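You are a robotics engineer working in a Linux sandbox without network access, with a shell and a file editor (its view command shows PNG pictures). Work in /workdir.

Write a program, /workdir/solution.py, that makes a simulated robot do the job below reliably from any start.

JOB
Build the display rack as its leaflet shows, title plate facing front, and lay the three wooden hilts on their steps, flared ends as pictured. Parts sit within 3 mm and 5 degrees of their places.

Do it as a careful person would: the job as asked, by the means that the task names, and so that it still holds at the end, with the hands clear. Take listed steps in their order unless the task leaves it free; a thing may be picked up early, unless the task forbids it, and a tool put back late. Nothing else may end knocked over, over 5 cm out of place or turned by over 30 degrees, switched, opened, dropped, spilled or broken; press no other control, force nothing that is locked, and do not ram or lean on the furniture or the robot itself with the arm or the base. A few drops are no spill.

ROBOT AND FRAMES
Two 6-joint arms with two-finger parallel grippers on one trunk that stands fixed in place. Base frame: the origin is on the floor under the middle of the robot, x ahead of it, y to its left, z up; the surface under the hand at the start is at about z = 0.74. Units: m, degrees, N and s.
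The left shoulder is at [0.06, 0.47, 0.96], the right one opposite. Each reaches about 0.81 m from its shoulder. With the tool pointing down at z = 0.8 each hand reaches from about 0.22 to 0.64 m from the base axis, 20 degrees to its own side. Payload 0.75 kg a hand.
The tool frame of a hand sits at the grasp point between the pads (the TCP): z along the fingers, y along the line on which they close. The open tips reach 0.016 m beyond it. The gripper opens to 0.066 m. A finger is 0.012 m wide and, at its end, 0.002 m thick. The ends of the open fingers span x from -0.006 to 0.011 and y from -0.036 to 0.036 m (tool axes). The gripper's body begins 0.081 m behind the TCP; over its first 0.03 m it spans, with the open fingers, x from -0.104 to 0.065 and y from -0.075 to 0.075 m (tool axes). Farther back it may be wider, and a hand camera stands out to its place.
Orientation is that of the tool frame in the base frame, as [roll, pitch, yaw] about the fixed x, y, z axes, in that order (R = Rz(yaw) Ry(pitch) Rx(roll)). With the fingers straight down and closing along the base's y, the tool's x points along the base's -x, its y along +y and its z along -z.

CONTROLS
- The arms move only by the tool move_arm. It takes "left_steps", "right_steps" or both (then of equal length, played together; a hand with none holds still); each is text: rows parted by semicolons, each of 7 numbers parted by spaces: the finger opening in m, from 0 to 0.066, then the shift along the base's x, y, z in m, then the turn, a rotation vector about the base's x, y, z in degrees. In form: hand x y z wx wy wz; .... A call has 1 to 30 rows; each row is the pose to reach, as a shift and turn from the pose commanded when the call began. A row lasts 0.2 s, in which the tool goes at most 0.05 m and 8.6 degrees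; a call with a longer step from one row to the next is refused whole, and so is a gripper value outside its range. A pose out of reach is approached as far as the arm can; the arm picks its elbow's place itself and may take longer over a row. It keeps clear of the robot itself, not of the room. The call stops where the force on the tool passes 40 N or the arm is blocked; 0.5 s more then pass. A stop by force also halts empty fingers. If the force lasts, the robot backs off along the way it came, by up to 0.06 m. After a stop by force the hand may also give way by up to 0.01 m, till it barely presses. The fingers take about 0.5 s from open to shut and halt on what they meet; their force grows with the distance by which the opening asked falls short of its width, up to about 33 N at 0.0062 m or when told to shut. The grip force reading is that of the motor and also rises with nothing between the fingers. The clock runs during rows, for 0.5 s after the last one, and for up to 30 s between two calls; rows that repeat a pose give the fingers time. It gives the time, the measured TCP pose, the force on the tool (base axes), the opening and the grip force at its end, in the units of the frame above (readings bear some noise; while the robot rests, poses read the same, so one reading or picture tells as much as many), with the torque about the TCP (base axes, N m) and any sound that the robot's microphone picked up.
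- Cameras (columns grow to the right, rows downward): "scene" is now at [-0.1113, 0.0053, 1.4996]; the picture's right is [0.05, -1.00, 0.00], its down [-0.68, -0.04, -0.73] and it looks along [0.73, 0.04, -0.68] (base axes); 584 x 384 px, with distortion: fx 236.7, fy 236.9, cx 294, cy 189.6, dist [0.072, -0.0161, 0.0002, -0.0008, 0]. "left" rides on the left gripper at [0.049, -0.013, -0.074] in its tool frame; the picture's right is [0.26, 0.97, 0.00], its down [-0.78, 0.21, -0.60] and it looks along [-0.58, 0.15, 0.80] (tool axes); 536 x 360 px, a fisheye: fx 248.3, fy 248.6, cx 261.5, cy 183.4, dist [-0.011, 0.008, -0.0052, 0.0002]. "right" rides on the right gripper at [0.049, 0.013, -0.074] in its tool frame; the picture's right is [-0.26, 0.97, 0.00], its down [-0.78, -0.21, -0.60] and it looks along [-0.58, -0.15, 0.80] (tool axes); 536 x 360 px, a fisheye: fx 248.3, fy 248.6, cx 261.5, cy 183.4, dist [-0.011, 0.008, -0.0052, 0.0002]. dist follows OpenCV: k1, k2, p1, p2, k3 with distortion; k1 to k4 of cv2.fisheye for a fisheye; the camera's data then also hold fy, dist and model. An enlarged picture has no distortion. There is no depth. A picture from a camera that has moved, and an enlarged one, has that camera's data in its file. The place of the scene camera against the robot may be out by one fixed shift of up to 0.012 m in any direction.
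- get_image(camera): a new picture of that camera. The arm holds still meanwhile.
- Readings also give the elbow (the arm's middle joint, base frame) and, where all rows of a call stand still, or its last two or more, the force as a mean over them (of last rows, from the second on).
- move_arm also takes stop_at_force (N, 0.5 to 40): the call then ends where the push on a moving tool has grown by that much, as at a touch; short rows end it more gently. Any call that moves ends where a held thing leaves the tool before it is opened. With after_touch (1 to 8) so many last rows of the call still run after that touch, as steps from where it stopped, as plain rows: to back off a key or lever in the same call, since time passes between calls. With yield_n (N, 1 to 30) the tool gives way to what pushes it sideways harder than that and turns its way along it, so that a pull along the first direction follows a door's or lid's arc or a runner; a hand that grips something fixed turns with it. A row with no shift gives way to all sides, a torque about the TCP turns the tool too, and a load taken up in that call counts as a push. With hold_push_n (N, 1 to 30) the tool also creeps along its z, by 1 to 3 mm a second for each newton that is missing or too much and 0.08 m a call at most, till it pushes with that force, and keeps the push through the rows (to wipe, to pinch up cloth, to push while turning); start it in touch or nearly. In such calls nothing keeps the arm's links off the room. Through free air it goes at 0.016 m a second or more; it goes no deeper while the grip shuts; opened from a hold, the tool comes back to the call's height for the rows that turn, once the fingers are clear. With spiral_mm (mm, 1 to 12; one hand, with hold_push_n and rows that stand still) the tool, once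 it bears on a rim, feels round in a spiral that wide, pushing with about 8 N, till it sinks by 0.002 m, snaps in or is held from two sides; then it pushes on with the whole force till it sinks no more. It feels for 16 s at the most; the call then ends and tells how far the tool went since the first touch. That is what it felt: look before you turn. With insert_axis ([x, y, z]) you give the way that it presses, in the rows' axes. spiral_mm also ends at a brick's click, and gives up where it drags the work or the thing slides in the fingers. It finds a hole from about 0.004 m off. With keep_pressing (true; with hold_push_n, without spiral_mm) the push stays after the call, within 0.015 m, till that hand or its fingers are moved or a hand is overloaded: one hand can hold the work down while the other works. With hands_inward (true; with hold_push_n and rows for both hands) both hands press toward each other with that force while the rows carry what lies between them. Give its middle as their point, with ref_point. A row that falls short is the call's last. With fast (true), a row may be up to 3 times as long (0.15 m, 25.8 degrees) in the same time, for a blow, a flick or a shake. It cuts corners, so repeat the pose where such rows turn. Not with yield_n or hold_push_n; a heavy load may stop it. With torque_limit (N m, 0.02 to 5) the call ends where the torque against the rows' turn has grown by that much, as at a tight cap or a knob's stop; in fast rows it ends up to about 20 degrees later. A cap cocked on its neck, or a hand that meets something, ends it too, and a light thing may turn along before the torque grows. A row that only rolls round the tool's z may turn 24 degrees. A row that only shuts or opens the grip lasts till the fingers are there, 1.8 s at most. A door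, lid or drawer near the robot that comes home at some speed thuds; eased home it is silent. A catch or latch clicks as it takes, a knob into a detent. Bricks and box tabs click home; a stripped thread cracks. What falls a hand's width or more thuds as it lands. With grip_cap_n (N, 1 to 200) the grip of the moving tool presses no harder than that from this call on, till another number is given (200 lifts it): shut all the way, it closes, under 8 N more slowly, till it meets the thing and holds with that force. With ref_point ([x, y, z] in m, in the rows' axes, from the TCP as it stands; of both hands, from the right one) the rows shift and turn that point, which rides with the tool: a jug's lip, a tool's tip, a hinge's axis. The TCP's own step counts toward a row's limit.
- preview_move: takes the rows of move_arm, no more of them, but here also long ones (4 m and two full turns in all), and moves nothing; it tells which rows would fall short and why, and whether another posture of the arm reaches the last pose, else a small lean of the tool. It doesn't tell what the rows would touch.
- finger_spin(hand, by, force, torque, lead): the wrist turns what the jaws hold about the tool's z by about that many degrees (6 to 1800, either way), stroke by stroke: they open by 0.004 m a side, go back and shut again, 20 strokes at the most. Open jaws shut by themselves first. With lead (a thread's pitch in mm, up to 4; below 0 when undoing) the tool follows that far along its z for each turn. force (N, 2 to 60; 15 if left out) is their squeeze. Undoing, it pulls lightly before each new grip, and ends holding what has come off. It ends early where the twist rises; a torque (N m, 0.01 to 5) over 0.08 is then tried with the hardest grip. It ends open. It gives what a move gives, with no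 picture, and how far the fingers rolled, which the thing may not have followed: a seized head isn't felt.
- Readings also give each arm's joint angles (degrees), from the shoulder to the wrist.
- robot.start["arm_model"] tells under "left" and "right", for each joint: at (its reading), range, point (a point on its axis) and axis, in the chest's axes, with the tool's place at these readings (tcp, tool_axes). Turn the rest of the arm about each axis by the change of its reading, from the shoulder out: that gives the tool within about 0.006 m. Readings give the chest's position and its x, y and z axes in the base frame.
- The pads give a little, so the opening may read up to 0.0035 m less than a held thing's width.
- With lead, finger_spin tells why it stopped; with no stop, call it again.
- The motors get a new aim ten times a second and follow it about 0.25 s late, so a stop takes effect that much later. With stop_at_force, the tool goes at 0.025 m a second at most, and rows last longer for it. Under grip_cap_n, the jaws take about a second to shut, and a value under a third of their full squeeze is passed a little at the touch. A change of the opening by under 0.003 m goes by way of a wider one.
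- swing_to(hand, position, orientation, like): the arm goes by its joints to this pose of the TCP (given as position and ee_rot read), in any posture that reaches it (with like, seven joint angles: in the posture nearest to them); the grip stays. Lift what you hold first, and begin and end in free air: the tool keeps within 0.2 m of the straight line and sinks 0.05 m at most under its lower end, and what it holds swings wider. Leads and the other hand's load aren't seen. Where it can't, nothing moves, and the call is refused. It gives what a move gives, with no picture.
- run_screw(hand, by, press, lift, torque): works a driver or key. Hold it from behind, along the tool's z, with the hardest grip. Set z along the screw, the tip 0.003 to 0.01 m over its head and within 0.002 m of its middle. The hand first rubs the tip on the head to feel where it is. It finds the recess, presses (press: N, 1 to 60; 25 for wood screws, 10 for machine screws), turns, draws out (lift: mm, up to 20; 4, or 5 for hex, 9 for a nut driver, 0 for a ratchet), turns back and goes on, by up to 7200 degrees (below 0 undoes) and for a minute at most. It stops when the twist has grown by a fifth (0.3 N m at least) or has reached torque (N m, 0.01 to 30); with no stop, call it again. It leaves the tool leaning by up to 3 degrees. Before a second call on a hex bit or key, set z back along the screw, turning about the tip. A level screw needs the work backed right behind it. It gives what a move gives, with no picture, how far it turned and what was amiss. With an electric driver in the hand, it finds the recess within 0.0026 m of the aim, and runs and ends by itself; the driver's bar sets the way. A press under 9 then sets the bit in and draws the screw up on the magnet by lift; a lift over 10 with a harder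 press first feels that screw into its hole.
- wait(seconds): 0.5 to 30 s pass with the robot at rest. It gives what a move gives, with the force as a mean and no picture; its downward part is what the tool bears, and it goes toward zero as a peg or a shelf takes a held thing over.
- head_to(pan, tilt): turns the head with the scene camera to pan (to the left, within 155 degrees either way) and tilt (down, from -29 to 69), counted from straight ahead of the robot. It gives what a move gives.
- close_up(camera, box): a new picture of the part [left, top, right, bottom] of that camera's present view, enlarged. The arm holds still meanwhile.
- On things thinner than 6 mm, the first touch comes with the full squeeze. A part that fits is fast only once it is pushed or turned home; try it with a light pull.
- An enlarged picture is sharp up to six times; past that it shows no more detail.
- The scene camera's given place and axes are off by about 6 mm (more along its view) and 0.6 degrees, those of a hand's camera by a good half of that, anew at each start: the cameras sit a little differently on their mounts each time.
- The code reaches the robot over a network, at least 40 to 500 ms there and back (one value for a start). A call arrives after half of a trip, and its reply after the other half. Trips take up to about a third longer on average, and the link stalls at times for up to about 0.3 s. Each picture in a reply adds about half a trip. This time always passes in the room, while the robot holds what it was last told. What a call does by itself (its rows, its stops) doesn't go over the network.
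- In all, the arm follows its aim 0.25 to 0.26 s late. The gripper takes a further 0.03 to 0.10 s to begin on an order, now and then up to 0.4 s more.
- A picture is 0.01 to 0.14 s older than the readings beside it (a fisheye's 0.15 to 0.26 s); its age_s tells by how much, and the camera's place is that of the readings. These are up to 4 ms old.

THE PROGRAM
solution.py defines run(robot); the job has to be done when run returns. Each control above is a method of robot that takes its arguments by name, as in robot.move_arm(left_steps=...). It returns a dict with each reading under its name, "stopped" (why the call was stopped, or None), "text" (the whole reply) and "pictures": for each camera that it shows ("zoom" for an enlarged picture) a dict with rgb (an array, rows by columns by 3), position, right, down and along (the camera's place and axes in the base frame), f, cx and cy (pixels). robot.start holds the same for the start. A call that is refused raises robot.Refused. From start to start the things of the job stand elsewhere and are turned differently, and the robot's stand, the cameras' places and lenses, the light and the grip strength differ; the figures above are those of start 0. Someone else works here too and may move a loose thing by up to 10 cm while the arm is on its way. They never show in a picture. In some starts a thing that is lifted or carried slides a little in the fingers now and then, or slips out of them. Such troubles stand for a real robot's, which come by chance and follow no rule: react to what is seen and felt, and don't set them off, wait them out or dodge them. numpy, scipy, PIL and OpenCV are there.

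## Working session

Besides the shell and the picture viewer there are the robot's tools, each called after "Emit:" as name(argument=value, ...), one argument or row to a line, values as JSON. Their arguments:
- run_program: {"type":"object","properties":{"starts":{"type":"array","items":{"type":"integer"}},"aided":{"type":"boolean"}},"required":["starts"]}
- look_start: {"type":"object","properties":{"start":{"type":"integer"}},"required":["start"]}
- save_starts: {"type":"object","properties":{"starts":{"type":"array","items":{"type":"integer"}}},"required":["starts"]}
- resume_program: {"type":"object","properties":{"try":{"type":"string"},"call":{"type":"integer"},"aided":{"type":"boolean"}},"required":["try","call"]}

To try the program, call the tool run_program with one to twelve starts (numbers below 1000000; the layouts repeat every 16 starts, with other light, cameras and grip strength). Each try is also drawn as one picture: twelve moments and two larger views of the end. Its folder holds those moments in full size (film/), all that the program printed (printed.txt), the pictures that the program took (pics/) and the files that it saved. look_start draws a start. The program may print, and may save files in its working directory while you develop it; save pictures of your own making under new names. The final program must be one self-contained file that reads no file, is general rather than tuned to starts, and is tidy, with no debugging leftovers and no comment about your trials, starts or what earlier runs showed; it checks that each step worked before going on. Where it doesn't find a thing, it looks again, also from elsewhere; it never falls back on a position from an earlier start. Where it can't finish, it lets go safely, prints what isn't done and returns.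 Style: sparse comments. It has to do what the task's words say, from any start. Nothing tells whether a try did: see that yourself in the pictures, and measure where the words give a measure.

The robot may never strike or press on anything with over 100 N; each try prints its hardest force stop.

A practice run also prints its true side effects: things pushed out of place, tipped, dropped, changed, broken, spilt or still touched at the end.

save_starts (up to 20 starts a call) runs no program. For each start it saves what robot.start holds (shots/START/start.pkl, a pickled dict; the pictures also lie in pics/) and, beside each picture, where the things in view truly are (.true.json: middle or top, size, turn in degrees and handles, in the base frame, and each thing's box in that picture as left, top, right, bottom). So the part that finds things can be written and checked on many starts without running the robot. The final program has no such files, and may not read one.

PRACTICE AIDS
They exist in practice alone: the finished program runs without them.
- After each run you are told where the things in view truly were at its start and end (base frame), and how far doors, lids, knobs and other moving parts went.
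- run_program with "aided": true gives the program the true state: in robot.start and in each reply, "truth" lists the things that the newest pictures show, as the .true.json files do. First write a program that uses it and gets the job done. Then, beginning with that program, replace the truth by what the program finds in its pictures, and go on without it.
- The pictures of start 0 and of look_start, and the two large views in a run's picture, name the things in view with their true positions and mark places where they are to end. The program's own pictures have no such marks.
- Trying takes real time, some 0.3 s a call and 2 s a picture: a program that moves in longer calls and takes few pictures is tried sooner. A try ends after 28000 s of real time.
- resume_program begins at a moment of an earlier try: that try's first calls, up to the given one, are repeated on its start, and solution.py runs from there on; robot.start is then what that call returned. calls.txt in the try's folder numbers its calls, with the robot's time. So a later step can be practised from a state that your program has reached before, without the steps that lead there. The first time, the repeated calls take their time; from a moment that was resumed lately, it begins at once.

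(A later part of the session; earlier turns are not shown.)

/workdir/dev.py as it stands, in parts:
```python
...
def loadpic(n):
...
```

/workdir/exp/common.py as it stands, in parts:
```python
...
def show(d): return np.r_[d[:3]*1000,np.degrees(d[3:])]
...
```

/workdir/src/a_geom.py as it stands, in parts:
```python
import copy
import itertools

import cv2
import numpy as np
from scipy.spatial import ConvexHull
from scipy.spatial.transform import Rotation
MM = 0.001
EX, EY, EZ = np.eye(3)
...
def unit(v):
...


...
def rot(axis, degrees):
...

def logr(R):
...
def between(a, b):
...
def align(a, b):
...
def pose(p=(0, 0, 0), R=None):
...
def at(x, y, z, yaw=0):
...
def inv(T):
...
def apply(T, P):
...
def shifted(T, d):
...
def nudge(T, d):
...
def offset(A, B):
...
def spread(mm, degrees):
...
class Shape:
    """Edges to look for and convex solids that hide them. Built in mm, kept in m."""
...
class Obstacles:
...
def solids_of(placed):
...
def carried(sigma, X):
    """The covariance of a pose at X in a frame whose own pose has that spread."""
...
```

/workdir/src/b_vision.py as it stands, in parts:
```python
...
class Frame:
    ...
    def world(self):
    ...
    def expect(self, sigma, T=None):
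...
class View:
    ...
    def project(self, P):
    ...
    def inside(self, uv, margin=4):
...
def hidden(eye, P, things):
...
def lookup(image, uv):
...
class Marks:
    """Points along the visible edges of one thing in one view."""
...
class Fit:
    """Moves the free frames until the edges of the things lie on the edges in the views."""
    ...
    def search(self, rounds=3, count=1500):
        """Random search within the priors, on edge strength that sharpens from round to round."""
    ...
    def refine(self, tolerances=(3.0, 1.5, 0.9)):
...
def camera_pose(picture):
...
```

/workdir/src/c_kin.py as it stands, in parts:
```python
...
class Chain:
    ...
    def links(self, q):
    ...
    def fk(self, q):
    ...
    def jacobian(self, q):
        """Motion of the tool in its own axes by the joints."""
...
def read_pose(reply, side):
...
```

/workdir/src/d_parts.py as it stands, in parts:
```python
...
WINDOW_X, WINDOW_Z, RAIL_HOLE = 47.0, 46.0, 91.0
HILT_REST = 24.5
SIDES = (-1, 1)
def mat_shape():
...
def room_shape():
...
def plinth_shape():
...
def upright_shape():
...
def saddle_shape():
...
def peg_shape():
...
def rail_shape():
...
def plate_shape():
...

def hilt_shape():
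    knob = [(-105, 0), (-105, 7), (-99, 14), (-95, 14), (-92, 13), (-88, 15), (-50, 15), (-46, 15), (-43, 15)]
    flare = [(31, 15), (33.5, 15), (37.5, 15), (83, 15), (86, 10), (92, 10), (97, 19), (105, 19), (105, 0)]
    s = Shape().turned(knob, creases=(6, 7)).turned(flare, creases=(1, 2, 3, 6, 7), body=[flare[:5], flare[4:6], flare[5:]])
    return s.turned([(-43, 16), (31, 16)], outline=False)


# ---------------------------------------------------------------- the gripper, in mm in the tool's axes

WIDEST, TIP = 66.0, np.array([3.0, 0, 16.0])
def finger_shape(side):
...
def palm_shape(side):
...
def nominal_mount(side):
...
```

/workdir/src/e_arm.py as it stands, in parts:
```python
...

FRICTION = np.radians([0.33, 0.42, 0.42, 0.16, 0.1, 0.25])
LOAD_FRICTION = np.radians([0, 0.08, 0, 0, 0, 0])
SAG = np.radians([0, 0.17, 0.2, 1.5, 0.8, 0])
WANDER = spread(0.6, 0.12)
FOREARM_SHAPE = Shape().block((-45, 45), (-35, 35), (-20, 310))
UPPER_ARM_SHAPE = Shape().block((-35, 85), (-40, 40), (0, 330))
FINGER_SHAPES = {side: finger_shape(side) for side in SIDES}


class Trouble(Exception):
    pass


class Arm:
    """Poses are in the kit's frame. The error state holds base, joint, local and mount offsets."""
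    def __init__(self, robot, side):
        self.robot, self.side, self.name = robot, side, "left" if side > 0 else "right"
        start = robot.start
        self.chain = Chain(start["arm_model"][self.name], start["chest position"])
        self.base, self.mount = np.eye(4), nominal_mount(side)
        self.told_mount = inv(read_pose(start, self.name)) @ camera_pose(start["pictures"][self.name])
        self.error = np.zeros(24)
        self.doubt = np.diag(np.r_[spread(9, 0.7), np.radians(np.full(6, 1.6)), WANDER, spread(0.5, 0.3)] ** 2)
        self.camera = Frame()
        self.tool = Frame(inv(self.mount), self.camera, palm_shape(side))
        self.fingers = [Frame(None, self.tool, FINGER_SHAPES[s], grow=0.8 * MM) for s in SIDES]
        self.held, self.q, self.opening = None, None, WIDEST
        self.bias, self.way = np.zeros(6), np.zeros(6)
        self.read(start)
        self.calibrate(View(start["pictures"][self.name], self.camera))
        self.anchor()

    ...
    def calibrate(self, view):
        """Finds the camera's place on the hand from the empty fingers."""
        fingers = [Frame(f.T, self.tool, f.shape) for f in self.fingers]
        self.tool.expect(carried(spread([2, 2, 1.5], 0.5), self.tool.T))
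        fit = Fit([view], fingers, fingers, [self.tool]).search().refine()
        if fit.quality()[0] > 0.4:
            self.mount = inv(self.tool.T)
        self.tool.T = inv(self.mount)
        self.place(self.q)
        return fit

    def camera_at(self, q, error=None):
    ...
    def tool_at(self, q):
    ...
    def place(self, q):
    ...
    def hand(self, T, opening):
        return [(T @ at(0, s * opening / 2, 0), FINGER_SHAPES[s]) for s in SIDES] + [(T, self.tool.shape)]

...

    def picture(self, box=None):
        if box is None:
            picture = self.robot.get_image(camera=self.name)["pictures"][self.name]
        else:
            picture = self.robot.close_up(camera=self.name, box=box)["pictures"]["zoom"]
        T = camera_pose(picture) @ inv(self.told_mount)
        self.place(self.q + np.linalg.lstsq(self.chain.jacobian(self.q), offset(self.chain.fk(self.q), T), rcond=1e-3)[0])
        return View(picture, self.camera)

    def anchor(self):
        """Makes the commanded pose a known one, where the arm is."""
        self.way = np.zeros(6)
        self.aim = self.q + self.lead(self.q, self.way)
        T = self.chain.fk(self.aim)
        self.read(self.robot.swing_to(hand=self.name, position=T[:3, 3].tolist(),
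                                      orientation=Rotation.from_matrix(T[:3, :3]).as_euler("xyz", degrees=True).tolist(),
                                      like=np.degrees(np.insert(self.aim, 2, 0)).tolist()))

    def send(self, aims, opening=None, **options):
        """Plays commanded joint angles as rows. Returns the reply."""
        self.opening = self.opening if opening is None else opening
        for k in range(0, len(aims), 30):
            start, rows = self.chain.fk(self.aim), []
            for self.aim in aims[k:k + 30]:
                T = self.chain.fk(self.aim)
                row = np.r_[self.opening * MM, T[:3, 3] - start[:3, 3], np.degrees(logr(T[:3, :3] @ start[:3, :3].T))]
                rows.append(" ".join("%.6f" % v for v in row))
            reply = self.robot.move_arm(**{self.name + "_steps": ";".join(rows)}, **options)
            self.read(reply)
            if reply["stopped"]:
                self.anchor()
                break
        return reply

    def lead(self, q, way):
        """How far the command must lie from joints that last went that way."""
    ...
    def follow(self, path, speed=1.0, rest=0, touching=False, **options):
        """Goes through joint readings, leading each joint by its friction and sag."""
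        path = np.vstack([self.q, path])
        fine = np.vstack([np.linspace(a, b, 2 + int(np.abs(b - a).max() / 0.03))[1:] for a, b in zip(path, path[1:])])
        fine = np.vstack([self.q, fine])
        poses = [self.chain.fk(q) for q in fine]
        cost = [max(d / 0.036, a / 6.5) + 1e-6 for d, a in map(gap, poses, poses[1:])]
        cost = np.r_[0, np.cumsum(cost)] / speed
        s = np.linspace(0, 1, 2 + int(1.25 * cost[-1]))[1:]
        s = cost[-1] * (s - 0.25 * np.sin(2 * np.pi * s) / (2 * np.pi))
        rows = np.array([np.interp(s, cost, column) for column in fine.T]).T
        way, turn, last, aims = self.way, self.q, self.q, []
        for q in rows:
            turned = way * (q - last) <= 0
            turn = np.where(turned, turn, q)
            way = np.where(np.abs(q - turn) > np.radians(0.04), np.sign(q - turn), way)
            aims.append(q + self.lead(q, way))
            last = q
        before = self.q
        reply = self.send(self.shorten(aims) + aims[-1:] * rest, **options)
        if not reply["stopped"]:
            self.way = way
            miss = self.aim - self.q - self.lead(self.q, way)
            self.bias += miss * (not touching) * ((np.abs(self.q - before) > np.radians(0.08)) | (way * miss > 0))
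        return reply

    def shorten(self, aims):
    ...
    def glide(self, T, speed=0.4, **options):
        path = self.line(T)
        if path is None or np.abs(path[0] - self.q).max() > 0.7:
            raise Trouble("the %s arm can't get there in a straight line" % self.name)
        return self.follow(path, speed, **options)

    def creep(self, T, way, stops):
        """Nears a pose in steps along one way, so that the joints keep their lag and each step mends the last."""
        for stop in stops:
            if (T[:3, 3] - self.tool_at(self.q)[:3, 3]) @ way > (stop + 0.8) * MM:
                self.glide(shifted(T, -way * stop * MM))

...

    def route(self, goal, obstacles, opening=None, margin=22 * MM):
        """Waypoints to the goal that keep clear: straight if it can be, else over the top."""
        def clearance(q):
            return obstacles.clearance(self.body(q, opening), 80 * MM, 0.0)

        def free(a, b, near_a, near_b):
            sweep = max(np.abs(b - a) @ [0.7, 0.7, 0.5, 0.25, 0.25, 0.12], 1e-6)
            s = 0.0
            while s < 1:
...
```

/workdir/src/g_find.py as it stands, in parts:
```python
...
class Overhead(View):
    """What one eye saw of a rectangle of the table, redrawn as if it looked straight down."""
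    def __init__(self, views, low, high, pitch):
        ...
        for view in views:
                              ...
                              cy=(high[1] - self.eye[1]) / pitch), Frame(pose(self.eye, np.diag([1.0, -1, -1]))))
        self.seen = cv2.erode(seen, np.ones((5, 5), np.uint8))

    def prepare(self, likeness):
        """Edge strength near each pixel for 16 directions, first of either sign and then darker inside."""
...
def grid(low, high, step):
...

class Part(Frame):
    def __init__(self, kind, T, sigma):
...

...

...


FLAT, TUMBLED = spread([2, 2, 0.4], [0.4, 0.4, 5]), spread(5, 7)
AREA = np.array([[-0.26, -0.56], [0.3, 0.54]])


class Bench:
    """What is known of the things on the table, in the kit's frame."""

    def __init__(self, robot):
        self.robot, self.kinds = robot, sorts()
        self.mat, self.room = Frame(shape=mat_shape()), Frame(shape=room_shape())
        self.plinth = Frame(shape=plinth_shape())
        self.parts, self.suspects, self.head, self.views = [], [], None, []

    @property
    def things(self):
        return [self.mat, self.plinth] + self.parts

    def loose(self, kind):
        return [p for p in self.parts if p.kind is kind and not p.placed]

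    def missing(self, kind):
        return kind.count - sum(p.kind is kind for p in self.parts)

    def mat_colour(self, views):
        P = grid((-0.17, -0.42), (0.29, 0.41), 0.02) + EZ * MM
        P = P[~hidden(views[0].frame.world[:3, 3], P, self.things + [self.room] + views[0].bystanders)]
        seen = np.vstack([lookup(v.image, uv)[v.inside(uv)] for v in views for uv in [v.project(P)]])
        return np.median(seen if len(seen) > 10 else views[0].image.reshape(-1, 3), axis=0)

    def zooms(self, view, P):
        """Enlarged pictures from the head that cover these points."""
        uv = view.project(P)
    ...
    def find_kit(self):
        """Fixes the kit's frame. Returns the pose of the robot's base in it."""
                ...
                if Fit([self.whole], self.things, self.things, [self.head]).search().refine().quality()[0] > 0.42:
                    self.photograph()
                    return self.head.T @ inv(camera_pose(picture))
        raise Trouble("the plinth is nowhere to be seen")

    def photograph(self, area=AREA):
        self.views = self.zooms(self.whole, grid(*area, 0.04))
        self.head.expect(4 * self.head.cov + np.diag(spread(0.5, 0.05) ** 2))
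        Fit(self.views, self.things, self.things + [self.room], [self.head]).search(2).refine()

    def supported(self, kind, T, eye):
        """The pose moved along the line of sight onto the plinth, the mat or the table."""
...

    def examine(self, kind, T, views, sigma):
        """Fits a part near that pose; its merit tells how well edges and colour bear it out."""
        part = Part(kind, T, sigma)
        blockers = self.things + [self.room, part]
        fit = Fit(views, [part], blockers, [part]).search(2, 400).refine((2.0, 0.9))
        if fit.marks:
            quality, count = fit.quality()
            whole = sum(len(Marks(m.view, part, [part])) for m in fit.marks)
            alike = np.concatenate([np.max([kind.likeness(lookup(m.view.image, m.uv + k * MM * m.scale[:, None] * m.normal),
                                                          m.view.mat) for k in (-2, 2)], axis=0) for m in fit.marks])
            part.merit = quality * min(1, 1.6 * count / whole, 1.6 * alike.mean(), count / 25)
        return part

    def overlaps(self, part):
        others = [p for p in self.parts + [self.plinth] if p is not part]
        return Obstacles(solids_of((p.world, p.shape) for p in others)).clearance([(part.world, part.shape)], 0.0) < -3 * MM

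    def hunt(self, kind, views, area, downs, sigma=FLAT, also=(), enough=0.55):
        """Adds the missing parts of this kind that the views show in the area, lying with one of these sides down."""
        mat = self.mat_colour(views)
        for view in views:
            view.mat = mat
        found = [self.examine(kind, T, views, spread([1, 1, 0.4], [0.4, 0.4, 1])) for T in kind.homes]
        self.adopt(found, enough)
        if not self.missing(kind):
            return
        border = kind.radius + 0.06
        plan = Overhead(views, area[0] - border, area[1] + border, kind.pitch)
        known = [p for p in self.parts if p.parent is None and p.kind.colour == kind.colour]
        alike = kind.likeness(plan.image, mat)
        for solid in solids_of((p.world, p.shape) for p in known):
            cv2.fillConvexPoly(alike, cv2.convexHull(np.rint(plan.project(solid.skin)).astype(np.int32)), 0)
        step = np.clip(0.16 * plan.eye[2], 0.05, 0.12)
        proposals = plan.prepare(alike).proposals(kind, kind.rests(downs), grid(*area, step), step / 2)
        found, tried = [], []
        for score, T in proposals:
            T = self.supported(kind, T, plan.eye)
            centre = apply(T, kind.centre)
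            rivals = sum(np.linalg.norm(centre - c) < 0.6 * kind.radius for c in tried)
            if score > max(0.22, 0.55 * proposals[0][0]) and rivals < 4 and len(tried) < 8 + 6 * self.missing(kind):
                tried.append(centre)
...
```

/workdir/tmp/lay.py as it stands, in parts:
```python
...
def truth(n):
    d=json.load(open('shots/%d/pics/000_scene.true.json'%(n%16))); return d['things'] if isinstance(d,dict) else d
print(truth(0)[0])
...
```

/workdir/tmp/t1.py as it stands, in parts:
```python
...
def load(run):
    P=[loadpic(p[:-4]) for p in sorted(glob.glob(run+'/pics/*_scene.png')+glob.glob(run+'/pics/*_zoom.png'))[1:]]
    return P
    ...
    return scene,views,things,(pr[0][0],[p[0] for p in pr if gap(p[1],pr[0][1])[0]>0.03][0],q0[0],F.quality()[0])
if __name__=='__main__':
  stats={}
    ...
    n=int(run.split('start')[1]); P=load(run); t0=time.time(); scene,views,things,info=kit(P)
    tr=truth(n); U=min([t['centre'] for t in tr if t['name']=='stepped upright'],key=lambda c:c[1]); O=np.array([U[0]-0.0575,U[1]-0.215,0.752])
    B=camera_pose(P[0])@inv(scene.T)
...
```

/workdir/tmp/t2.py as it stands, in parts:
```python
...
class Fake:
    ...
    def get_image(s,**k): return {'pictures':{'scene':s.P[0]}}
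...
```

View /workdir/tmp/a.png

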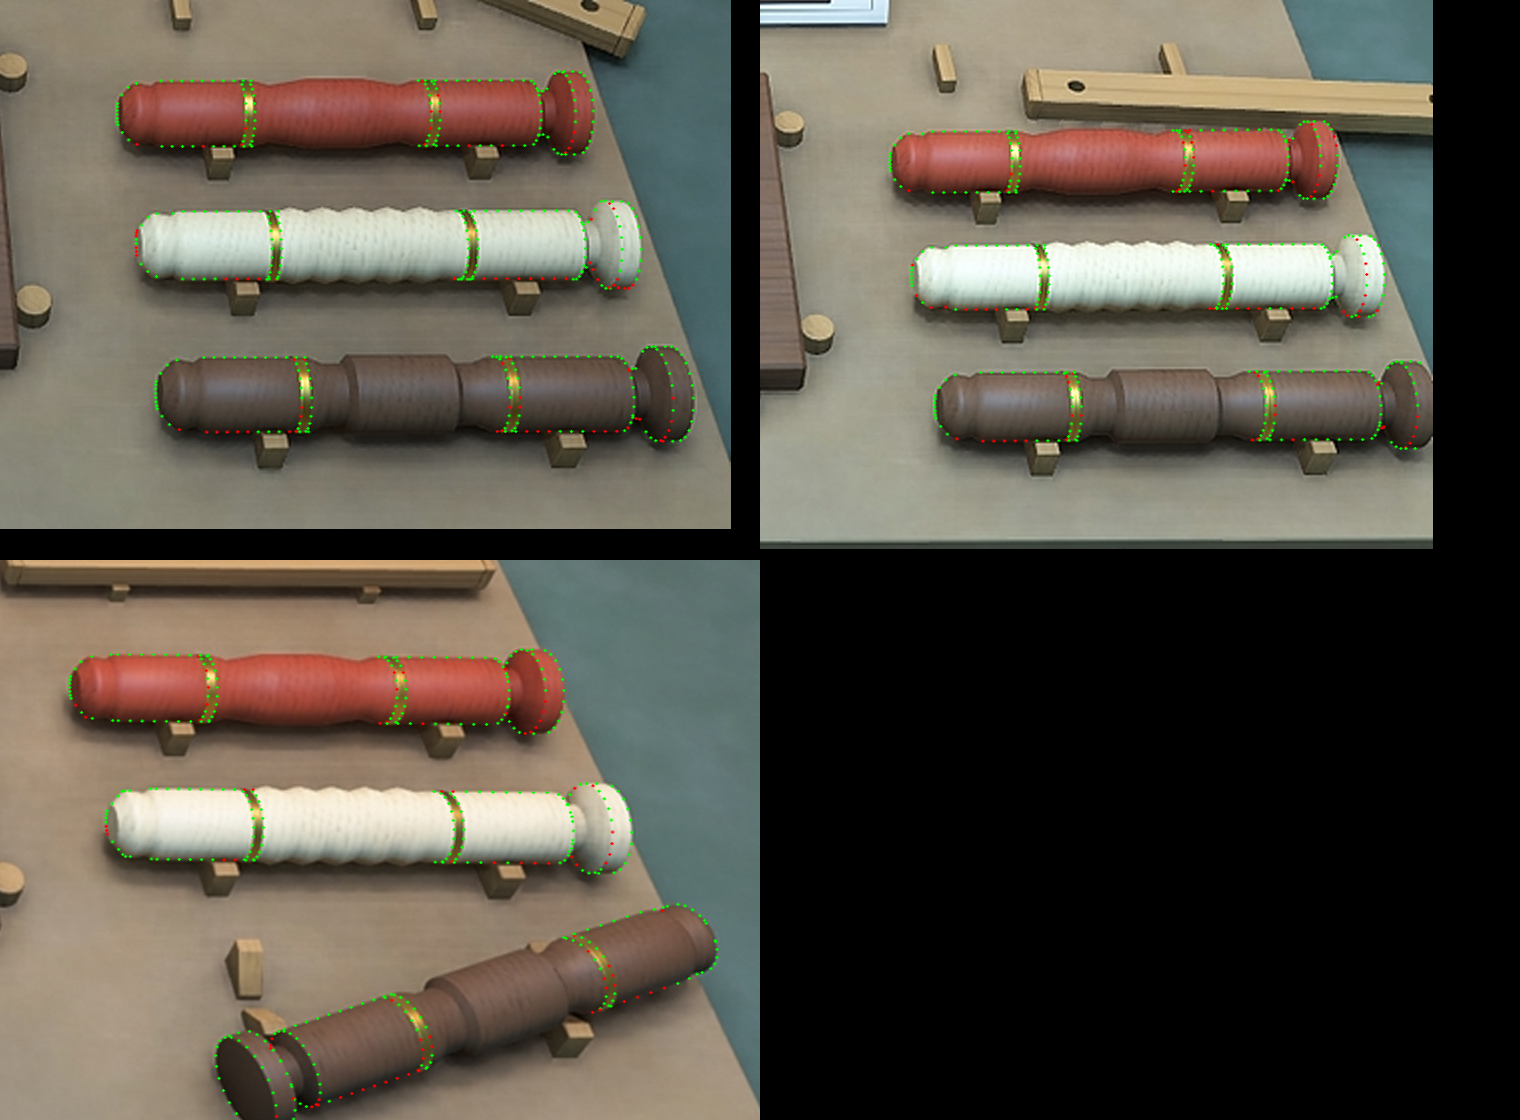

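```bash
cd /workdir && python3 - <<'E'
p='src/d_parts.py'; s=open(p).read()
a=s.index('def hilt_shape'); b=s.index('# ---------------------------------------------------------------- the gripper')
s=s[:a]+'''def hilt_shape():
    knob = [(-105, 0), (-105, 7.5), (-99, 14), (-95, 14), (-92, 13), (-88, 15), (-46, 15), (-42, 15), (-41, 15)]
    flare = [(33, 15), (34, 15), (38, 15), (83, 15), (86, 10), (92, 10), (97, 19), (105, 19), (105, 0)]
    s = Shape().turned(knob, creases=(6, 7)).turned(flare, creases=(1, 2, 3, 7), body=[flare[:5], flare[4:6], flare[5:]])
    return s.turned([(-41, 16.5), (33, 16.5)], outline=False)


'''+s[b:]
s=s.replace("HILT_REST = 24.5","HILT_REST, PLATE_DEPTH = 25.0, 8.0")
s+='''

FINGER_SHAPES = {side: finger_shape(side) for side in SIDES}


def fingers_at(T, opening):
    return [(T @ at(0, s * opening / 2, 0), FINGER_SHAPES[s]) for s in SIDES]
'''
open(p,'w').write(s)

p='src/e_arm.py'; s=open(p).read()
s=s.replace("FINGER_SHAPES = {side: finger_shape(side) for side in SIDES}\n","")
s=s.replace("[0.33, 0.42, 0.42, 0.16, 0.1, 0.25]","[0.31, 0.3, 0.44, 0.15, 0.1, 0.24]")
s=s.replace("return [(T @ at(0, s * opening / 2, 0), FINGER_SHAPES[s]) for s in SIDES] + [(T, self.tool.shape)]","return fingers_at(T, opening) + [(T, self.tool.shape)]")
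s=s.replace("""        self.told_mount = inv(read_pose(start, self.name)) @ camera_pose(start["pictures"][self.name])
""","""        self.told = [offset(self.mount, inv(read_pose(start, self.name)) @ camera_pose(start["pictures"][self.name]))]
        self.mount_quality = 0.4
""")
s=s.replace("""        self.tool.expect(carried(spread([2, 2, 1.5], 0.5), self.tool.T))
        fit = Fit([view], fingers, fingers, [self.tool]).search().refine()
        if fit.quality()[0] > 0.4:
            self.mount = inv(self.tool.T)
        self.tool.T = inv(self.mount)
        self.place(self.q)
        return fit
""","""        self.tool.T = inv(nominal_mount(self.side))
        self.tool.expect(carried(spread(3, 0.4), self.tool.T))
        quality = Fit([view], fingers, fingers, [self.tool]).search().refine().quality()[0]
        if quality > self.mount_quality:
            self.mount, self.mount_quality = inv(self.tool.T), quality
        self.tool.T = inv(nudge(self.mount, self.error[18:]))
        self.place(self.q)
""")
a=s.index('    def picture(self'); b=s.index('    def anchor(self')
s=s[:a]+'''    def picture(self):
        """A new view. Its camera data also tell where the joints have come to rest."""
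        picture = self.robot.get_image(camera=self.name)["pictures"][self.name]
        read, nominal = self.chain.fk(self.q), nominal_mount(self.side)
        self.told.append(offset(nominal, inv(read) @ camera_pose(picture)))
        T = camera_pose(picture) @ inv(nudge(nominal, np.median(self.told, axis=0)))
        self.place(self.q + np.linalg.lstsq(self.chain.jacobian(self.q), offset(read, T), rcond=1e-3)[0])
        return View(picture, self.camera)

'''+s[b:]
s=s.replace("""            if reply["stopped"]:
                self.anchor()
                break
        return reply
""","""            if reply["stopped"]:
                self.anchor()
                raise Trouble("the %s arm was stopped: %s" % (self.name, reply["stopped"]))
            if self.held and self.width < EMPTY:
                raise Trouble("the %s slipped out" % self.held.name)
""")
s=s.replace('"""Plays commanded joint angles as rows. Returns the reply."""','"""Plays commanded joint angles as rows."""')
s=s.replace("""        before = self.q
        reply = self.send(self.shorten(aims) + aims[-1:] * rest, **options)
        if not reply["stopped"]:
            self.way = way
            miss = self.aim - self.q - self.lead(self.q, way)
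            self.bias += miss * (not touching) * ((np.abs(self.q - before) > np.radians(0.08)) | (way * miss > 0))
        return reply
""","""        before, self.way = self.q, way
        self.send(self.shorten(aims) + aims[-1:] * rest, **options)
        miss = self.aim - self.q - self.lead(self.q, way)
        self.bias += miss * (not touching) * ((np.abs(self.q - before) > np.radians(0.08)) | (way * miss > 0))
""")
s=s.replace("WANDER = spread(0.6, 0.12)","WANDER, EMPTY = spread(0.6, 0.12), 0.9")
s=s.replace("        return self.follow(path, speed, **options)","        self.follow(path, speed, **options)")
a=s.index('    def creep(self'); b=s.index('    def route(self')
s=s[:a]+'''    def motion(self, q, point):
        """How a point that rides with the tool shifts and turns by the joints."""
        T, axes, points = self.chain.links(q + self.error[6:12])
        R = self.base[:3, :3]
        local = apply(inv(self.tool_at(q)), point)
        return np.vstack([R @ np.cross(axes, apply(T, local) - points).T, R @ axes.T])

    def inch(self, T, point, way, **options):
        """A short step that turns no big joint back: that would cost a jump of the command and its noise."""
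        move = T @ inv(self.tool_at(self.q))
        weights = block_diag((np.eye(3) - 0.8 * np.outer(way, way)) / (0.15 * MM), np.eye(3) / np.radians(0.2))
        bound = self.way * (np.arange(6) < 3)
        step = lsq_linear(weights @ self.motion(self.q, point), weights @ np.r_[apply(move, point) - point, logr(move[:3, :3])],
                          (np.where(bound > 0, 0, -0.2), np.where(bound < 0, 0, 0.2)), method="bvls").x
        self.follow([self.q + step], 0.1, rest=1, **options)

    def grip(self, opening):
        self.send([self.aim] * 2, opening)

    def relax(self):
        """Takes the push off what the tool bears on."""
        self.way = np.zeros(6)
        self.send(self.shorten([self.q + self.lead(self.q, self.way)]))

'''+s[b:]
open(p,'w').write(s)

p='src/a_geom.py'; s=open(p).read()
s=s.replace("from scipy.spatial import ConvexHull","from scipy.linalg import block_diag\nfrom scipy.optimize import lsq_linear\nfrom scipy.spatial import ConvexHull")
open(p,'w').write(s)
E
cat > src/f_kinds.py <<'E'


# ---------------------------------------------------------------- sorts of parts

class Grasp:
    """The tool's pose in a part's frame."""

    def __init__(self, T, width, cost=0.0):
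        self.T, self.width, self.cost = T, width, cost
        self.opening = min(width + 14, WIDEST)

    def turned(self, S):
        return Grasp(S @ self.T, self.width, self.cost)


def backed(T, mm):
    return T @ at(0, 0, -mm)


class Kind:
    """How a part looks, how it can lie and where it can be pinched.

    colour: brightness range, redness and greenness, as logarithms against the mat.
    turns: the rotations that leave it the same. downs: directions that can point down at rest.
    pinches: point, closing axis, width, how far the tips pass the point, and cost.
    """

    def __init__(self, name, count, shape, colour, turns, downs, pinches, homes=()):
        self.name, self.count, self.shape, self.colour = name, count, shape, colour
        self.downs, self.pinches, self.homes = downs, pinches, homes
        self.turns = [pose(R=R) for R in turns]
        self.centre = (shape.points.min(0) + shape.points.max(0)) / 2
        self.radius = np.linalg.norm(shape.points - self.centre, axis=1).max()
        self.pitch = np.clip(self.radius / 25, 1.4 * MM, 3 * MM)

    @functools.cached_property
    def grasps(self):
        found, own, turns = [], Obstacles(self.shape.solids), np.array(self.turns)
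        for (point, axis, width, depth, cost), flip, k in itertools.product(self.pinches, SIDES, range(24)):
            z = rot(axis, 15 * k) @ np.roll(axis, 1)
            T = pose(np.array(point) * MM, np.c_[np.cross(flip * axis, z), flip * axis, z]) @ at(-TIP[0], 0, depth - TIP[2])
            grasp = Grasp(T, width, cost)
            hand = fingers_at(T, width + 2) + fingers_at(backed(T, 12), grasp.opening) + [(T, PALM_SHAPES[1])]
            twins = turns @ T
            if not any(np.abs(twins - g.T).max((1, 2)).min() < 1e-4 for g in found) and own.clearance(hand, MM, 0) > 0:
                found.append(grasp)
        return found

    def resting(self, R):
        return pose(-(R @ self.centre) * [1, 1, 0] - EZ * (self.shape.points @ R[2]).min(), R)

    def rests(self, downs):
        """Poses on the plane z = 0, turned in steps that the edge search can bridge."""
        poses = []
        for down in map(unit, downs):
            period = 360 / sum(np.allclose(S[:3, :3] @ down, down) for S in self.turns)
            count = int(np.ceil(np.radians(period) * self.radius / (3.2 * self.pitch))) if period > 20 else 1
            R = align(down, -EZ) if down[2] < 0.99 else rot(EX, 180)
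            poses += [self.resting(rot(EZ, period * k / count) @ R) for k in range(count)]
        return poses

    def leanings(self):
        """More directions that may point down where the part leans on something."""
        if self.radius > 0.05:
            return [unit(d) + 0.17 * e for d in self.downs for e in (EX, -EX, EZ, -EZ) if abs(unit(d) @ e) < 0.5]
        z, turn = 1 - (np.arange(70) + 0.5) / 35, np.arange(70) * 2.39996
        found = list(map(unit, self.downs))
        for d in np.c_[np.sqrt(1 - z * z) * np.cos(turn), np.sqrt(1 - z * z) * np.sin(turn), z]:
            if min(between(S[:3, :3] @ d, other) for other in found for S in self.turns) > 15:
                found.append(d)
        return found[len(self.downs):]

    def likeness(self, rgb, mat):
        """From 0 to 1: how like this part's colour each pixel is."""
        r, g, b = np.moveaxis(np.log((rgb + 6) / (np.float32(mat) + 6)), -1, 0)
        low, high, red, green = self.colour
        light = (r + g + b) / 3
        off = ((light - np.clip(light, low, high)) / 0.2) ** 2 + ((r - b - red) / 0.26) ** 2
        return np.exp(-0.5 * (off + ((g - (r + b) / 2 - green) / 0.14) ** 2) ** 2)


def sorts():
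    def about(axis, count):
        return [rot(axis, 360 * k / count) for k in range(count)]

    def hilt(colour, look, x):
        return Kind(colour + " hilt", 1, hilt_shape(), look, about(EZ, 24), [(1, 0, -0.02)],
                    [((0, 0, -3), EY, 33, 9, 0)], [at(x, -310, 22) @ pose(R=rot(EX, 90 * s)) for s in SIDES])

    black = (-2.5, -0.75, -0.42, -0.04)
    upright = Kind("upright", 2, upright_shape(), (-0.25, 0.7, -0.04, 0.02), about(EZ, 1), [-EZ, EY, -EY],
                   [((8, 0, 38), EY, 19, 4, 0), ((-15, 0, 25), EY, 19, 4, 0.5), ((42, 0, 70), EY, 19, 4, 0.7),
                    ((-50, 0, 15), EY, 19, 4, 1.2), ((55, 0, 20), EY, 19, 4, 1.0),
                    ((50, 0, 72), EX, 50, 4, 2.0), ((-52, 0, 15), EZ, 30, 4, 2.0), ((-5, 0, 7.5), EX, 80, 4, 9)][:7],
                   [at(57.5, y, 16) for y in (215, 285)])
    rail = Kind("rail", 1, rail_shape(), (-0.4, 0.4, 0.33, 0.02), about(EZ, 2) + [rot(EX, 180), rot(EY, 180)], [-EZ, EY],
                [((s, 0, 0), axis, width, 3, cost + (s / 90) ** 2) for s in (0, 28, 42, 60, 78, 104)
                 for axis, width, cost in ((EY, 24, 0), (EZ, 13.6, 0.5))], [at(112.5, -305, 16.8, 90)])
    peg = Kind("peg", 2, peg_shape(), black, about(EZ, 24), [-EZ, (1, 0, 0.09), EZ],
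               [((0, 0, 53), EY, 14.8, 4, 0), ((0, 0, 36.5), EY, 11.3, 4, 0), ((0, 0, 22.5), EY, 20.8, 4, 0.6),
                ((0, 0, 10), EY, 7.2, 3, 0.8)])
    saddle = Kind("saddle", 6, saddle_shape(), black, about(EZ, 2), [-EZ, EY, EZ, EX, (0.684, 0, -0.73)],
                  [((0, 0, 4), EY, 16, 2, 0), ((14, 0, 7), EY, 16, 3, 0.4), ((0, 0, 10), EX, 42, 3, 0.4),
                   ((0, 0, -6), EY, 9, 2, 1.0)])
    plate = Kind("title plate", 1, plate_shape(), (-0.8, 0.7, 0.5, 0.2), about(EZ, 1), [EX, -EX],
                 [((0, 0, 20), EX, 2.9, 3, 0), ((0, 27, 19), EX, 2.9, 3, 1.0), ((0, -27, 19), EX, 2.9, 3, 1.0),
                  ((0, 20, 15), EZ, 30, 0.7, 1.0), ((0, -20, 15), EZ, 30, 0.7, 1.0)], [at(-152.5, 0, 0.5)])
    return [upright, rail, peg, saddle, plate, hilt("cream", (0.15, 0.9, -0.12, 0.0), -47.5),
            hilt("red", (-0.8, 0.1, 0.6, -0.32), 27.5), hilt("brown", (-0.9, -0.25, 0.02, -0.09), -122.5)]
E
python3 - <<'E'
p='/workdir/src/f_kinds.py'; s=open(p).read()
s=s.replace(", ((-5, 0, 7.5), EX, 80, 4, 9)][:7],","],")
open(p,'w').write(s)
p='/workdir/src/a_geom.py'; s=open(p).read()
s=s.replace("import copy\n","import copy\nimport functools\n")
open(p,'w').write(s)
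p='/workdir/src/d_parts.py'; s=open(p).read()
s=s.replace("FINGER_SHAPES = {side: finger_shape(side) for side in SIDES}\n","FINGER_SHAPES = {side: finger_shape(side) for side in SIDES}\nPALM_SHAPES = {side: palm_shape(side) for side in SIDES}\n")
open(p,'w').write(s)
p='/workdir/src/e_arm.py'; s=open(p).read()
s=s.replace("self.camera, palm_shape(side))","self.camera, PALM_SHAPES[side])")
open(p,'w').write(s)
E
./py - <<'E'
import sys,time; sys.path.insert(0,'/workdir')
from dev import *
K=sorts()
for k in K[:6]:
    t=time.time(); g=k.grasps; print(k.name,len(g),'%.1fs'%(time.time()-t),len(k.leanings()),len(k.rests(k.leanings())), {(w,c):sum(x.width==w and x.cost==c for x in g) for _,_,w,_,c in k.pinches})
ob=Obstacles(solids_of([(np.eye(4),mat_shape()),(np.eye(4),room_shape()),(np.eye(4),plinth_shape()),(at(12.5,70,19),K[0].shape),(at(12.5,-70,19),K[0].shape)]))
T=at(12.5,70,79)@pose(R=np.diag([-1.,1,-1]))@at(-3,0,-17); h=fingers_at(T,30)+[(T,PALM_SHAPES[1])]
t=time.time()
for i in range(100): c=ob.clearance(h,12*MM,-0.5*MM)
print(c,(time.time()-t)*10,'ms')
ob=Obstacles(solids_of(h)); T2=pose(T[:3,3],rot(EY,90)@T[:3,:3])@at(0,0,-30); h2=fingers_at(T2,30)+[(T2,PALM_SHAPES[1])]
t=time.time()
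for i in range(100): c=ob.clearance(h2,12*MM,-0.5*MM)
print(c,(time.time()-t)*10,'ms',[len(s.skin) for s in ob.solids])
E
```

```text
upright 231 1.6s 10 610 {(19, 0): 37, (19, 0.5): 34, (19, 0.7): 34, (19, 1.2): 32, (19, 1.0): 36, (50, 2.0): 28, (30, 2.0): 30}
rail 191 1.6s 6 462 {(24, 0.0): 8, (13.6, 0.5): 7, (24, 0.09679012345679013): 16, (13.6, 0.5967901234567902): 16, (24, 0.2177777777777778): 18, (13.6, 0.7177777777777778): 18, (24, 0.4444444444444444): 18, (13.6, 0.9444444444444444): 18, (24, 0.7511111111111112): 18, (13.6, 1.2511111111111113): 18, (24, 1.3353086419753084): 18, (13.6, 1.8353086419753084): 18}
peg 76 0.4s 9 396 {(14.8, 0): 24, (11.3, 0): 14, (20.8, 0.6): 24, (7.2, 0.8): 14}
saddle 106 0.5s 33 1287 {(16, 0): 24, (16, 0.4): 48, (42, 0.4): 24, (9, 1.0): 10}
title plate 240 0.9s 68 3400 {(2.9, 0): 48, (2.9, 1.0): 96, (30, 1.0): 96}
cream hilt 14 0.1s 2 140 {(33, 0): 14}
0.005152387000000008 0.9248566627502441 ms
0.0030999999999999986 0.7153582572937012 ms [146, 206, 146, 206, 160, 188, 131, 185]
```

```bash
cd /workdir && python3 - <<'E'
p='src/g_find.py'; s=open(p).read()
s=s.replace("""        self.seen = cv2.erode(seen, np.ones((5, 5), np.uint8))
""","""        self.ground, self.seen = P, cv2.erode(seen, np.ones((5, 5), np.uint8))

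    def showing(self, things):
        \"\"\"A mask that leaves out what these things cover.\"\"\"
        P = self.ground[1::3, 1::3]
        covered = hidden(self.eye, P.reshape(-1, 3), things).reshape(P.shape[:2]).astype(np.uint8)
        return 1 - cv2.dilate(cv2.resize(covered, tuple(self.size), interpolation=cv2.INTER_NEAREST), np.ones((3, 3), np.uint8))
""")
a=s.index('class Part(Frame)'); b=s.index('class Bench')
s=s[:a]+'''FLAT, TUMBLED = spread([2, 2, 0.4], [0.4, 0.4, 5]), spread(5, 7)
AREA = np.array([[-0.27, -0.56], [0.3, 0.54]])


class Part(Frame):
    def __init__(self, kind, T, sigma):
        super().__init__(T, None, kind.shape, kind.name)
        self.kind, self.placed, self.merit, self.misses = kind, False, 0.0, []
        self.loosen(sigma)

    @property
    def centre(self):
        return apply(self.world, self.kind.centre)

    def loosen(self, sigma):
        """A prior about the part's middle, in the kit's axes."""
        return self.expect(carried(sigma, shifted(self.world, -self.centre)))

    def rate(self, fit):
        """The merit, from 0 to 1, tells how well the edges and the colour bear the pose out."""
        marks, self.merit = [m for m in fit.marks if m.thing is self], 0.0
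        if marks:
            quality, count = fit.quality(self)
            whole = sum(len(Marks(m.view, self, [self])) for m in marks)
            alike = np.concatenate([np.max([self.kind.likeness(lookup(m.view.image, m.uv + k * MM * m.scale[:, None] * m.normal),
                                                               m.view.mat) for k in (-2, 2)], axis=0) for m in marks])
            self.merit = quality * min(1, 2.5 * count / max(whole, 1), 2.0 * alike.mean(), count / 25)
        return self.merit


'''+s[b:]
s=s.replace("self.parts, self.suspects, self.head, self.views = [], [], None, []","self.parts, self.refuted, self.head, self.views = [], [], None, []")
s=s.replace("""    def mat_colour(self, views):
        P = grid((-0.17, -0.42), (0.29, 0.41), 0.02) + EZ * MM
        P = P[~hidden(views[0].frame.world[:3, 3], P, self.things + [self.room] + views[0].bystanders)]
        seen = np.vstack([lookup(v.image, uv)[v.inside(uv)] for v in views for uv in [v.project(P)]])
        return np.median(seen if len(seen) > 10 else views[0].image.reshape(-1, 3), axis=0)
""","""    def balance(self, views):
        \"\"\"Notes the mat's colour in views from one eye.\"\"\"
        P = grid((-0.17, -0.42), (0.29, 0.41), 0.02) + EZ * MM
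        P = P[~hidden(views[0].frame.world[:3, 3], P, self.things + [self.room] + views[0].bystanders)]
        seen = np.vstack([lookup(v.image, uv)[v.inside(uv)] for v in views for uv in [v.project(P)]])
        for view in views:
            view.mat = np.median(seen if len(seen) > 10 else view.image.reshape(-1, 3), axis=0)
""")
s=s.replace("""                    self.photograph()
""","")
s=s.replace("""    def photograph(self, area=AREA):
        self.views = self.zooms(self.whole, grid(*area, 0.04))
        self.head.expect(4 * self.head.cov + np.diag(spread(0.5, 0.05) ** 2))
        Fit(self.views, self.things, self.things + [self.room], [self.head]).search(2).refine()
""","""    def photograph(self, bystanders):
        views = self.zooms(self.whole, grid(*AREA, 0.04))
        for view in views:
            view.bystanders = bystanders
        self.head.expect(4 * self.head.cov + np.diag(spread(0.5, 0.05) ** 2))
        Fit(views, self.things, self.things + [self.room], [self.head]).search(2).refine()
        self.balance(views)
        return views
""")
s=s.replace("self.parts, self.refuted, self.head, self.views = [], [], None, []","self.parts, self.refuted, self.head, self.whole = [], [], None, None")
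a=s.index('    def examine(self')
s=s[:a]+'''    def examine(self, kind, T, views, sigma):
        part = Part(kind, T, sigma)
        part.rate(Fit(views, [part], self.things + [self.room, part], [part]).search(2, 400).refine((2.0, 0.9)))
        return part

    def overlaps(self, part):
        others = [p for p in self.parts + [self.plinth] if p is not part]
        twin = any(np.linalg.norm(p.centre - part.centre) < 12 * MM for p in others[:-1])
        return twin or Obstacles(solids_of((p.world, p.shape) for p in others)).clearance([(part.world, part.shape)], 0.0) < -3 * MM

    def candidates(self, kind, views, area, downs, sigma):
        """Fitted guesses at parts of this kind in the area that lie with one of these sides down."""
        border = kind.radius + 0.06
        plan = Overhead(views, area[0] - border, area[1] + border, kind.pitch)
        known = [p for p in self.parts if p.kind.colour == kind.colour] + views[0].bystanders
        plan.prepare(kind.likeness(plan.image, views[0].mat) * plan.showing(known))
        step = np.clip(0.16 * plan.eye[2], 0.05, 0.12)
        proposals = plan.proposals(kind, kind.rests(downs), grid(*area, step), step / 2)
        found, tried = [], []
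        for score, T in proposals:
            T = self.supported(kind, T, plan.eye)
            centre = apply(T, kind.centre)
            rivals = sum(np.linalg.norm(centre - c) < 0.6 * kind.radius for c in tried)
            if score > max(0.22, 0.55 * proposals[0][0]) and rivals < 3 + len(downs) // 3 and len(tried) < 14 + 5 * self.missing(kind):
                tried.append(centre)
                found.append(self.examine(kind, T, views, sigma))
        return found

    def hunt(self, kinds, views, area=AREA, thorough=False, enough=0.6):
        """Adds the missing parts of these kinds, and those that could be taken for them, that the views show."""
        kinds = [k for k in self.kinds if any(k.colour == other.colour for other in kinds)]
        self.adopt([self.examine(k, T, views, spread([1, 1, 0.4], [0.4, 0.4, 1]))
                    for k in kinds if self.missing(k) for T in k.homes], max(enough, 0.6))
        found = []
        for kind in filter(self.missing, kinds):
            found += self.candidates(kind, views, area, kind.downs if thorough else kind.downs[:2], FLAT)
        self.adopt(found, max(enough, 0.7) if thorough else enough)
        for kind in filter(self.missing, kinds) if thorough else ():
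            found += self.candidates(kind, views, area, kind.downs + kind.leanings(), TUMBLED)
        self.adopt(found, enough)

    def adopt(self, found, enough):
        for part in sorted(found, key=lambda p: -p.merit):
            doubted = sum(p.kind is part.kind and np.linalg.norm(p.centre - part.centre) < 15 * MM for p in self.refuted)
            if part.merit > enough + 0.1 * doubted and self.missing(part.kind) and not self.overlaps(part):
                self.parts.append(part)
'''
open(p,'w').write(s)
E
cat > tmp/t2.py <<'E'
from dev import *
import time
class Fake:
    def __init__(s,run):
        s.P=[loadpic(p[:-4]) for p in sorted(glob.glob(run+'/pics/*_scene.png')+glob.glob(run+'/pics/*_zoom.png'))[1:]]
    def head_to(s,**k): pass
    def get_image(s,**k): return {'pictures':{'scene':s.P[0]}}
def truth(n):
    d=json.load(open('shots/%d/pics/000_scene.true.json'%(n%16))); return d['things'] if isinstance(d,dict) else d
def bench(run):
    r=Fake(run); b=Bench(r); b.zooms=lambda v,P:[View(p,v.frame) for p in r.P[1:]]; b.base=b.find_kit(); b.views=b.photograph([]); return b
def origin(tr):
    U=min([t['centre'] for t in tr if t['name']=='stepped upright'],key=lambda c:c[1]); return np.array([U[0]-0.0575,U[1]-0.215,0.752])
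def err(p,tr,O):
    c=[t for t in tr if all(w in t['name'] for w in p.name.split())]; t=min(c,key=lambda t:np.linalg.norm(t['centre']-O-p.centre)); return (p.centre-t['centre']+O)*1000,t
def report(b,tr,O,kinds):
    out=[]
    for k in kinds:
        s='%s %d/%d:'%(k.name,k.count-b.missing(k),k.count)
        for p in b.loose(k):
            e=np.linalg.norm(err(p,tr,O)[0]); s+=' %.2f'%p.merit+('(%.0fmm!)'%e if e>3 else '')
        out.append(s)
    return ' | '.join(out)
if __name__=='__main__':
  for run in sys.argv[1:]:
    n=int(run.split('start')[1]); t0=time.time(); b=bench(run); tr=truth(n); O=origin(tr)
    b.hunt(b.kinds,b.views); print('==',n%16,'%.1fs'%(time.time()-t0),report(b,tr,O,b.kinds))
    ks=list(filter(b.missing,b.kinds))
    if ks:
        t0=time.time(); b.hunt(ks,b.views,thorough=True,enough=0.5); print('     %.1fs'%(time.time()-t0),report(b,tr,O,ks))
E
(./py tmp/t2.py runs/015_start{16,17,18,19,20,21} > tmp/o1.txt 2>&1 &) ; ./py tmp/t2.py runs/015_start{23,25,27,28,30,31} > tmp/o2.txt 2>&1; sleep 20; cat tmp/o1.txt tmp/o2.txt
```

```text
== 7 26.1s upright 2/2: 0.76 0.75 | rail 1/1: 0.84 | peg 2/2: 0.78 0.65 | saddle 6/6: 0.80 0.73 0.73 0.72 0.72 0.80 | title plate 1/1: 0.92 | cream hilt 1/1: 0.61 | red hilt 1/1: 0.69 | brown hilt 1/1: 0.63
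== 9 29.4s upright 2/2: 0.76 0.71 | rail 1/1: 0.87 | peg 2/2: 0.79 0.72 | saddle 6/6: 0.80 0.76 0.73 0.69 0.69 0.80 | title plate 1/1: 0.70 | cream hilt 1/1: 0.61 | red hilt 1/1: 0.67 | brown hilt 1/1: 0.65
== 11 26.5s upright 2/2: 0.80 0.76 | rail 1/1: 0.87 | peg 2/2: 0.87 0.84 | saddle 6/6: 0.84 0.79 0.73 0.72 0.72 0.84 | title plate 1/1: 0.89 | cream hilt 1/1: 0.70 | red hilt 1/1: 0.74 | brown hilt 1/1: 0.71
== 12 29.1s upright 2/2: 0.78 0.73 | rail 1/1: 0.85 | peg 2/2: 0.88 0.87 | saddle 6/6: 0.85 0.80 0.79 0.78 0.77 0.66 | title plate 1/1: 0.90 | cream hilt 1/1: 0.62 | red hilt 1/1: 0.68 | brown hilt 1/1: 0.66
== 14 28.0s upright 2/2: 0.79 0.76 | rail 1/1: 0.87 | peg 2/2: 0.88 0.65(29mm!) | saddle 6/6: 0.88 0.86 0.79 0.74 0.72 0.88 | title plate 1/1: 0.92 | cream hilt 1/1: 0.63 | red hilt 1/1: 0.72 | brown hilt 1/1: 0.69
== 15 19.4s upright 2/2: 0.80 0.78 | rail 1/1: 0.85 | peg 2/2: 0.87 0.86 | saddle 6/6: 0.85 0.75 0.71 0.70 0.85 0.75 | title plate 1/1: 0.80 | cream hilt 1/1: 0.65 | red hilt 1/1: 0.67 | brown hilt 1/1: 0.68
```

```bash
cd /workdir && sleep 15; cat tmp/o1.txt
```

```text
(no output)
```

```bash
cd /workdir && sleep 30; cat tmp/o1.txt; ps aux | grep t2.py | head -3
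```

```text
== 0 33.7s upright 2/2: 0.81 0.75 | rail 1/1: 0.89 | peg 2/2: 0.85 0.81 | saddle 6/6: 0.90 0.76 0.74 0.73 0.90 0.76 | title plate 1/1: 0.92 | cream hilt 1/1: 0.67 | red hilt 1/1: 0.77 | brown hilt 1/1: 0.71
== 1 28.4s upright 2/2: 0.82 0.77 | rail 1/1: 0.90 | peg 2/2: 0.89 0.80 | saddle 6/6: 0.91 0.81 0.77 0.72 0.69 0.91 | title plate 1/1: 0.91 | cream hilt 1/1: 0.66 | red hilt 1/1: 0.74 | brown hilt 1/1: 0.68
== 2 19.4s upright 2/2: 0.79 0.72 | rail 1/1: 0.84 | peg 2/2: 0.86 0.85 | saddle 6/6: 0.85 0.83 0.82 0.81 0.70 0.64 | title plate 1/1: 0.89 | cream hilt 1/1: 0.63 | red hilt 1/1: 0.69 | brown hilt 1/1: 0.63
== 3 28.2s upright 2/2: 0.80 0.78 | rail 1/1: 0.88 | peg 2/2: 0.87 0.66 | saddle 6/6: 0.88 0.84 0.75 0.74 0.71 0.67 | title plate 1/1: 0.87 | cream hilt 1/1: 0.68 | red hilt 1/1: 0.64 | brown hilt 1/1: 0.71
== 4 22.7s upright 2/2: 0.77 0.74 | rail 1/1: 0.87 | peg 2/2: 0.88 0.84 | saddle 6/6: 0.81 0.79 0.77 0.76 0.69 0.81 | title plate 1/1: 0.92 | cream hilt 1/1: 0.64 | red hilt 1/1: 0.72 | brown hilt 1/1: 0.68
== 5 31.3s upright 2/2: 0.79 0.74 | rail 1/1: 0.84 | peg 2/2: 0.87 0.87 | saddle 6/6: 0.86 0.76 0.72 0.69 0.67 0.86 | title plate 1/1: 0.90 | cream hilt 1/1: 0.65 | red hilt 1/1: 0.72 | brown hilt 0/1:
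     39.4s brown hilt 1/1: 0.64(9mm!)
agent     3597  0.0  0.0   4320  2688 ?        S    18:38   0:00 grep t2.py
```

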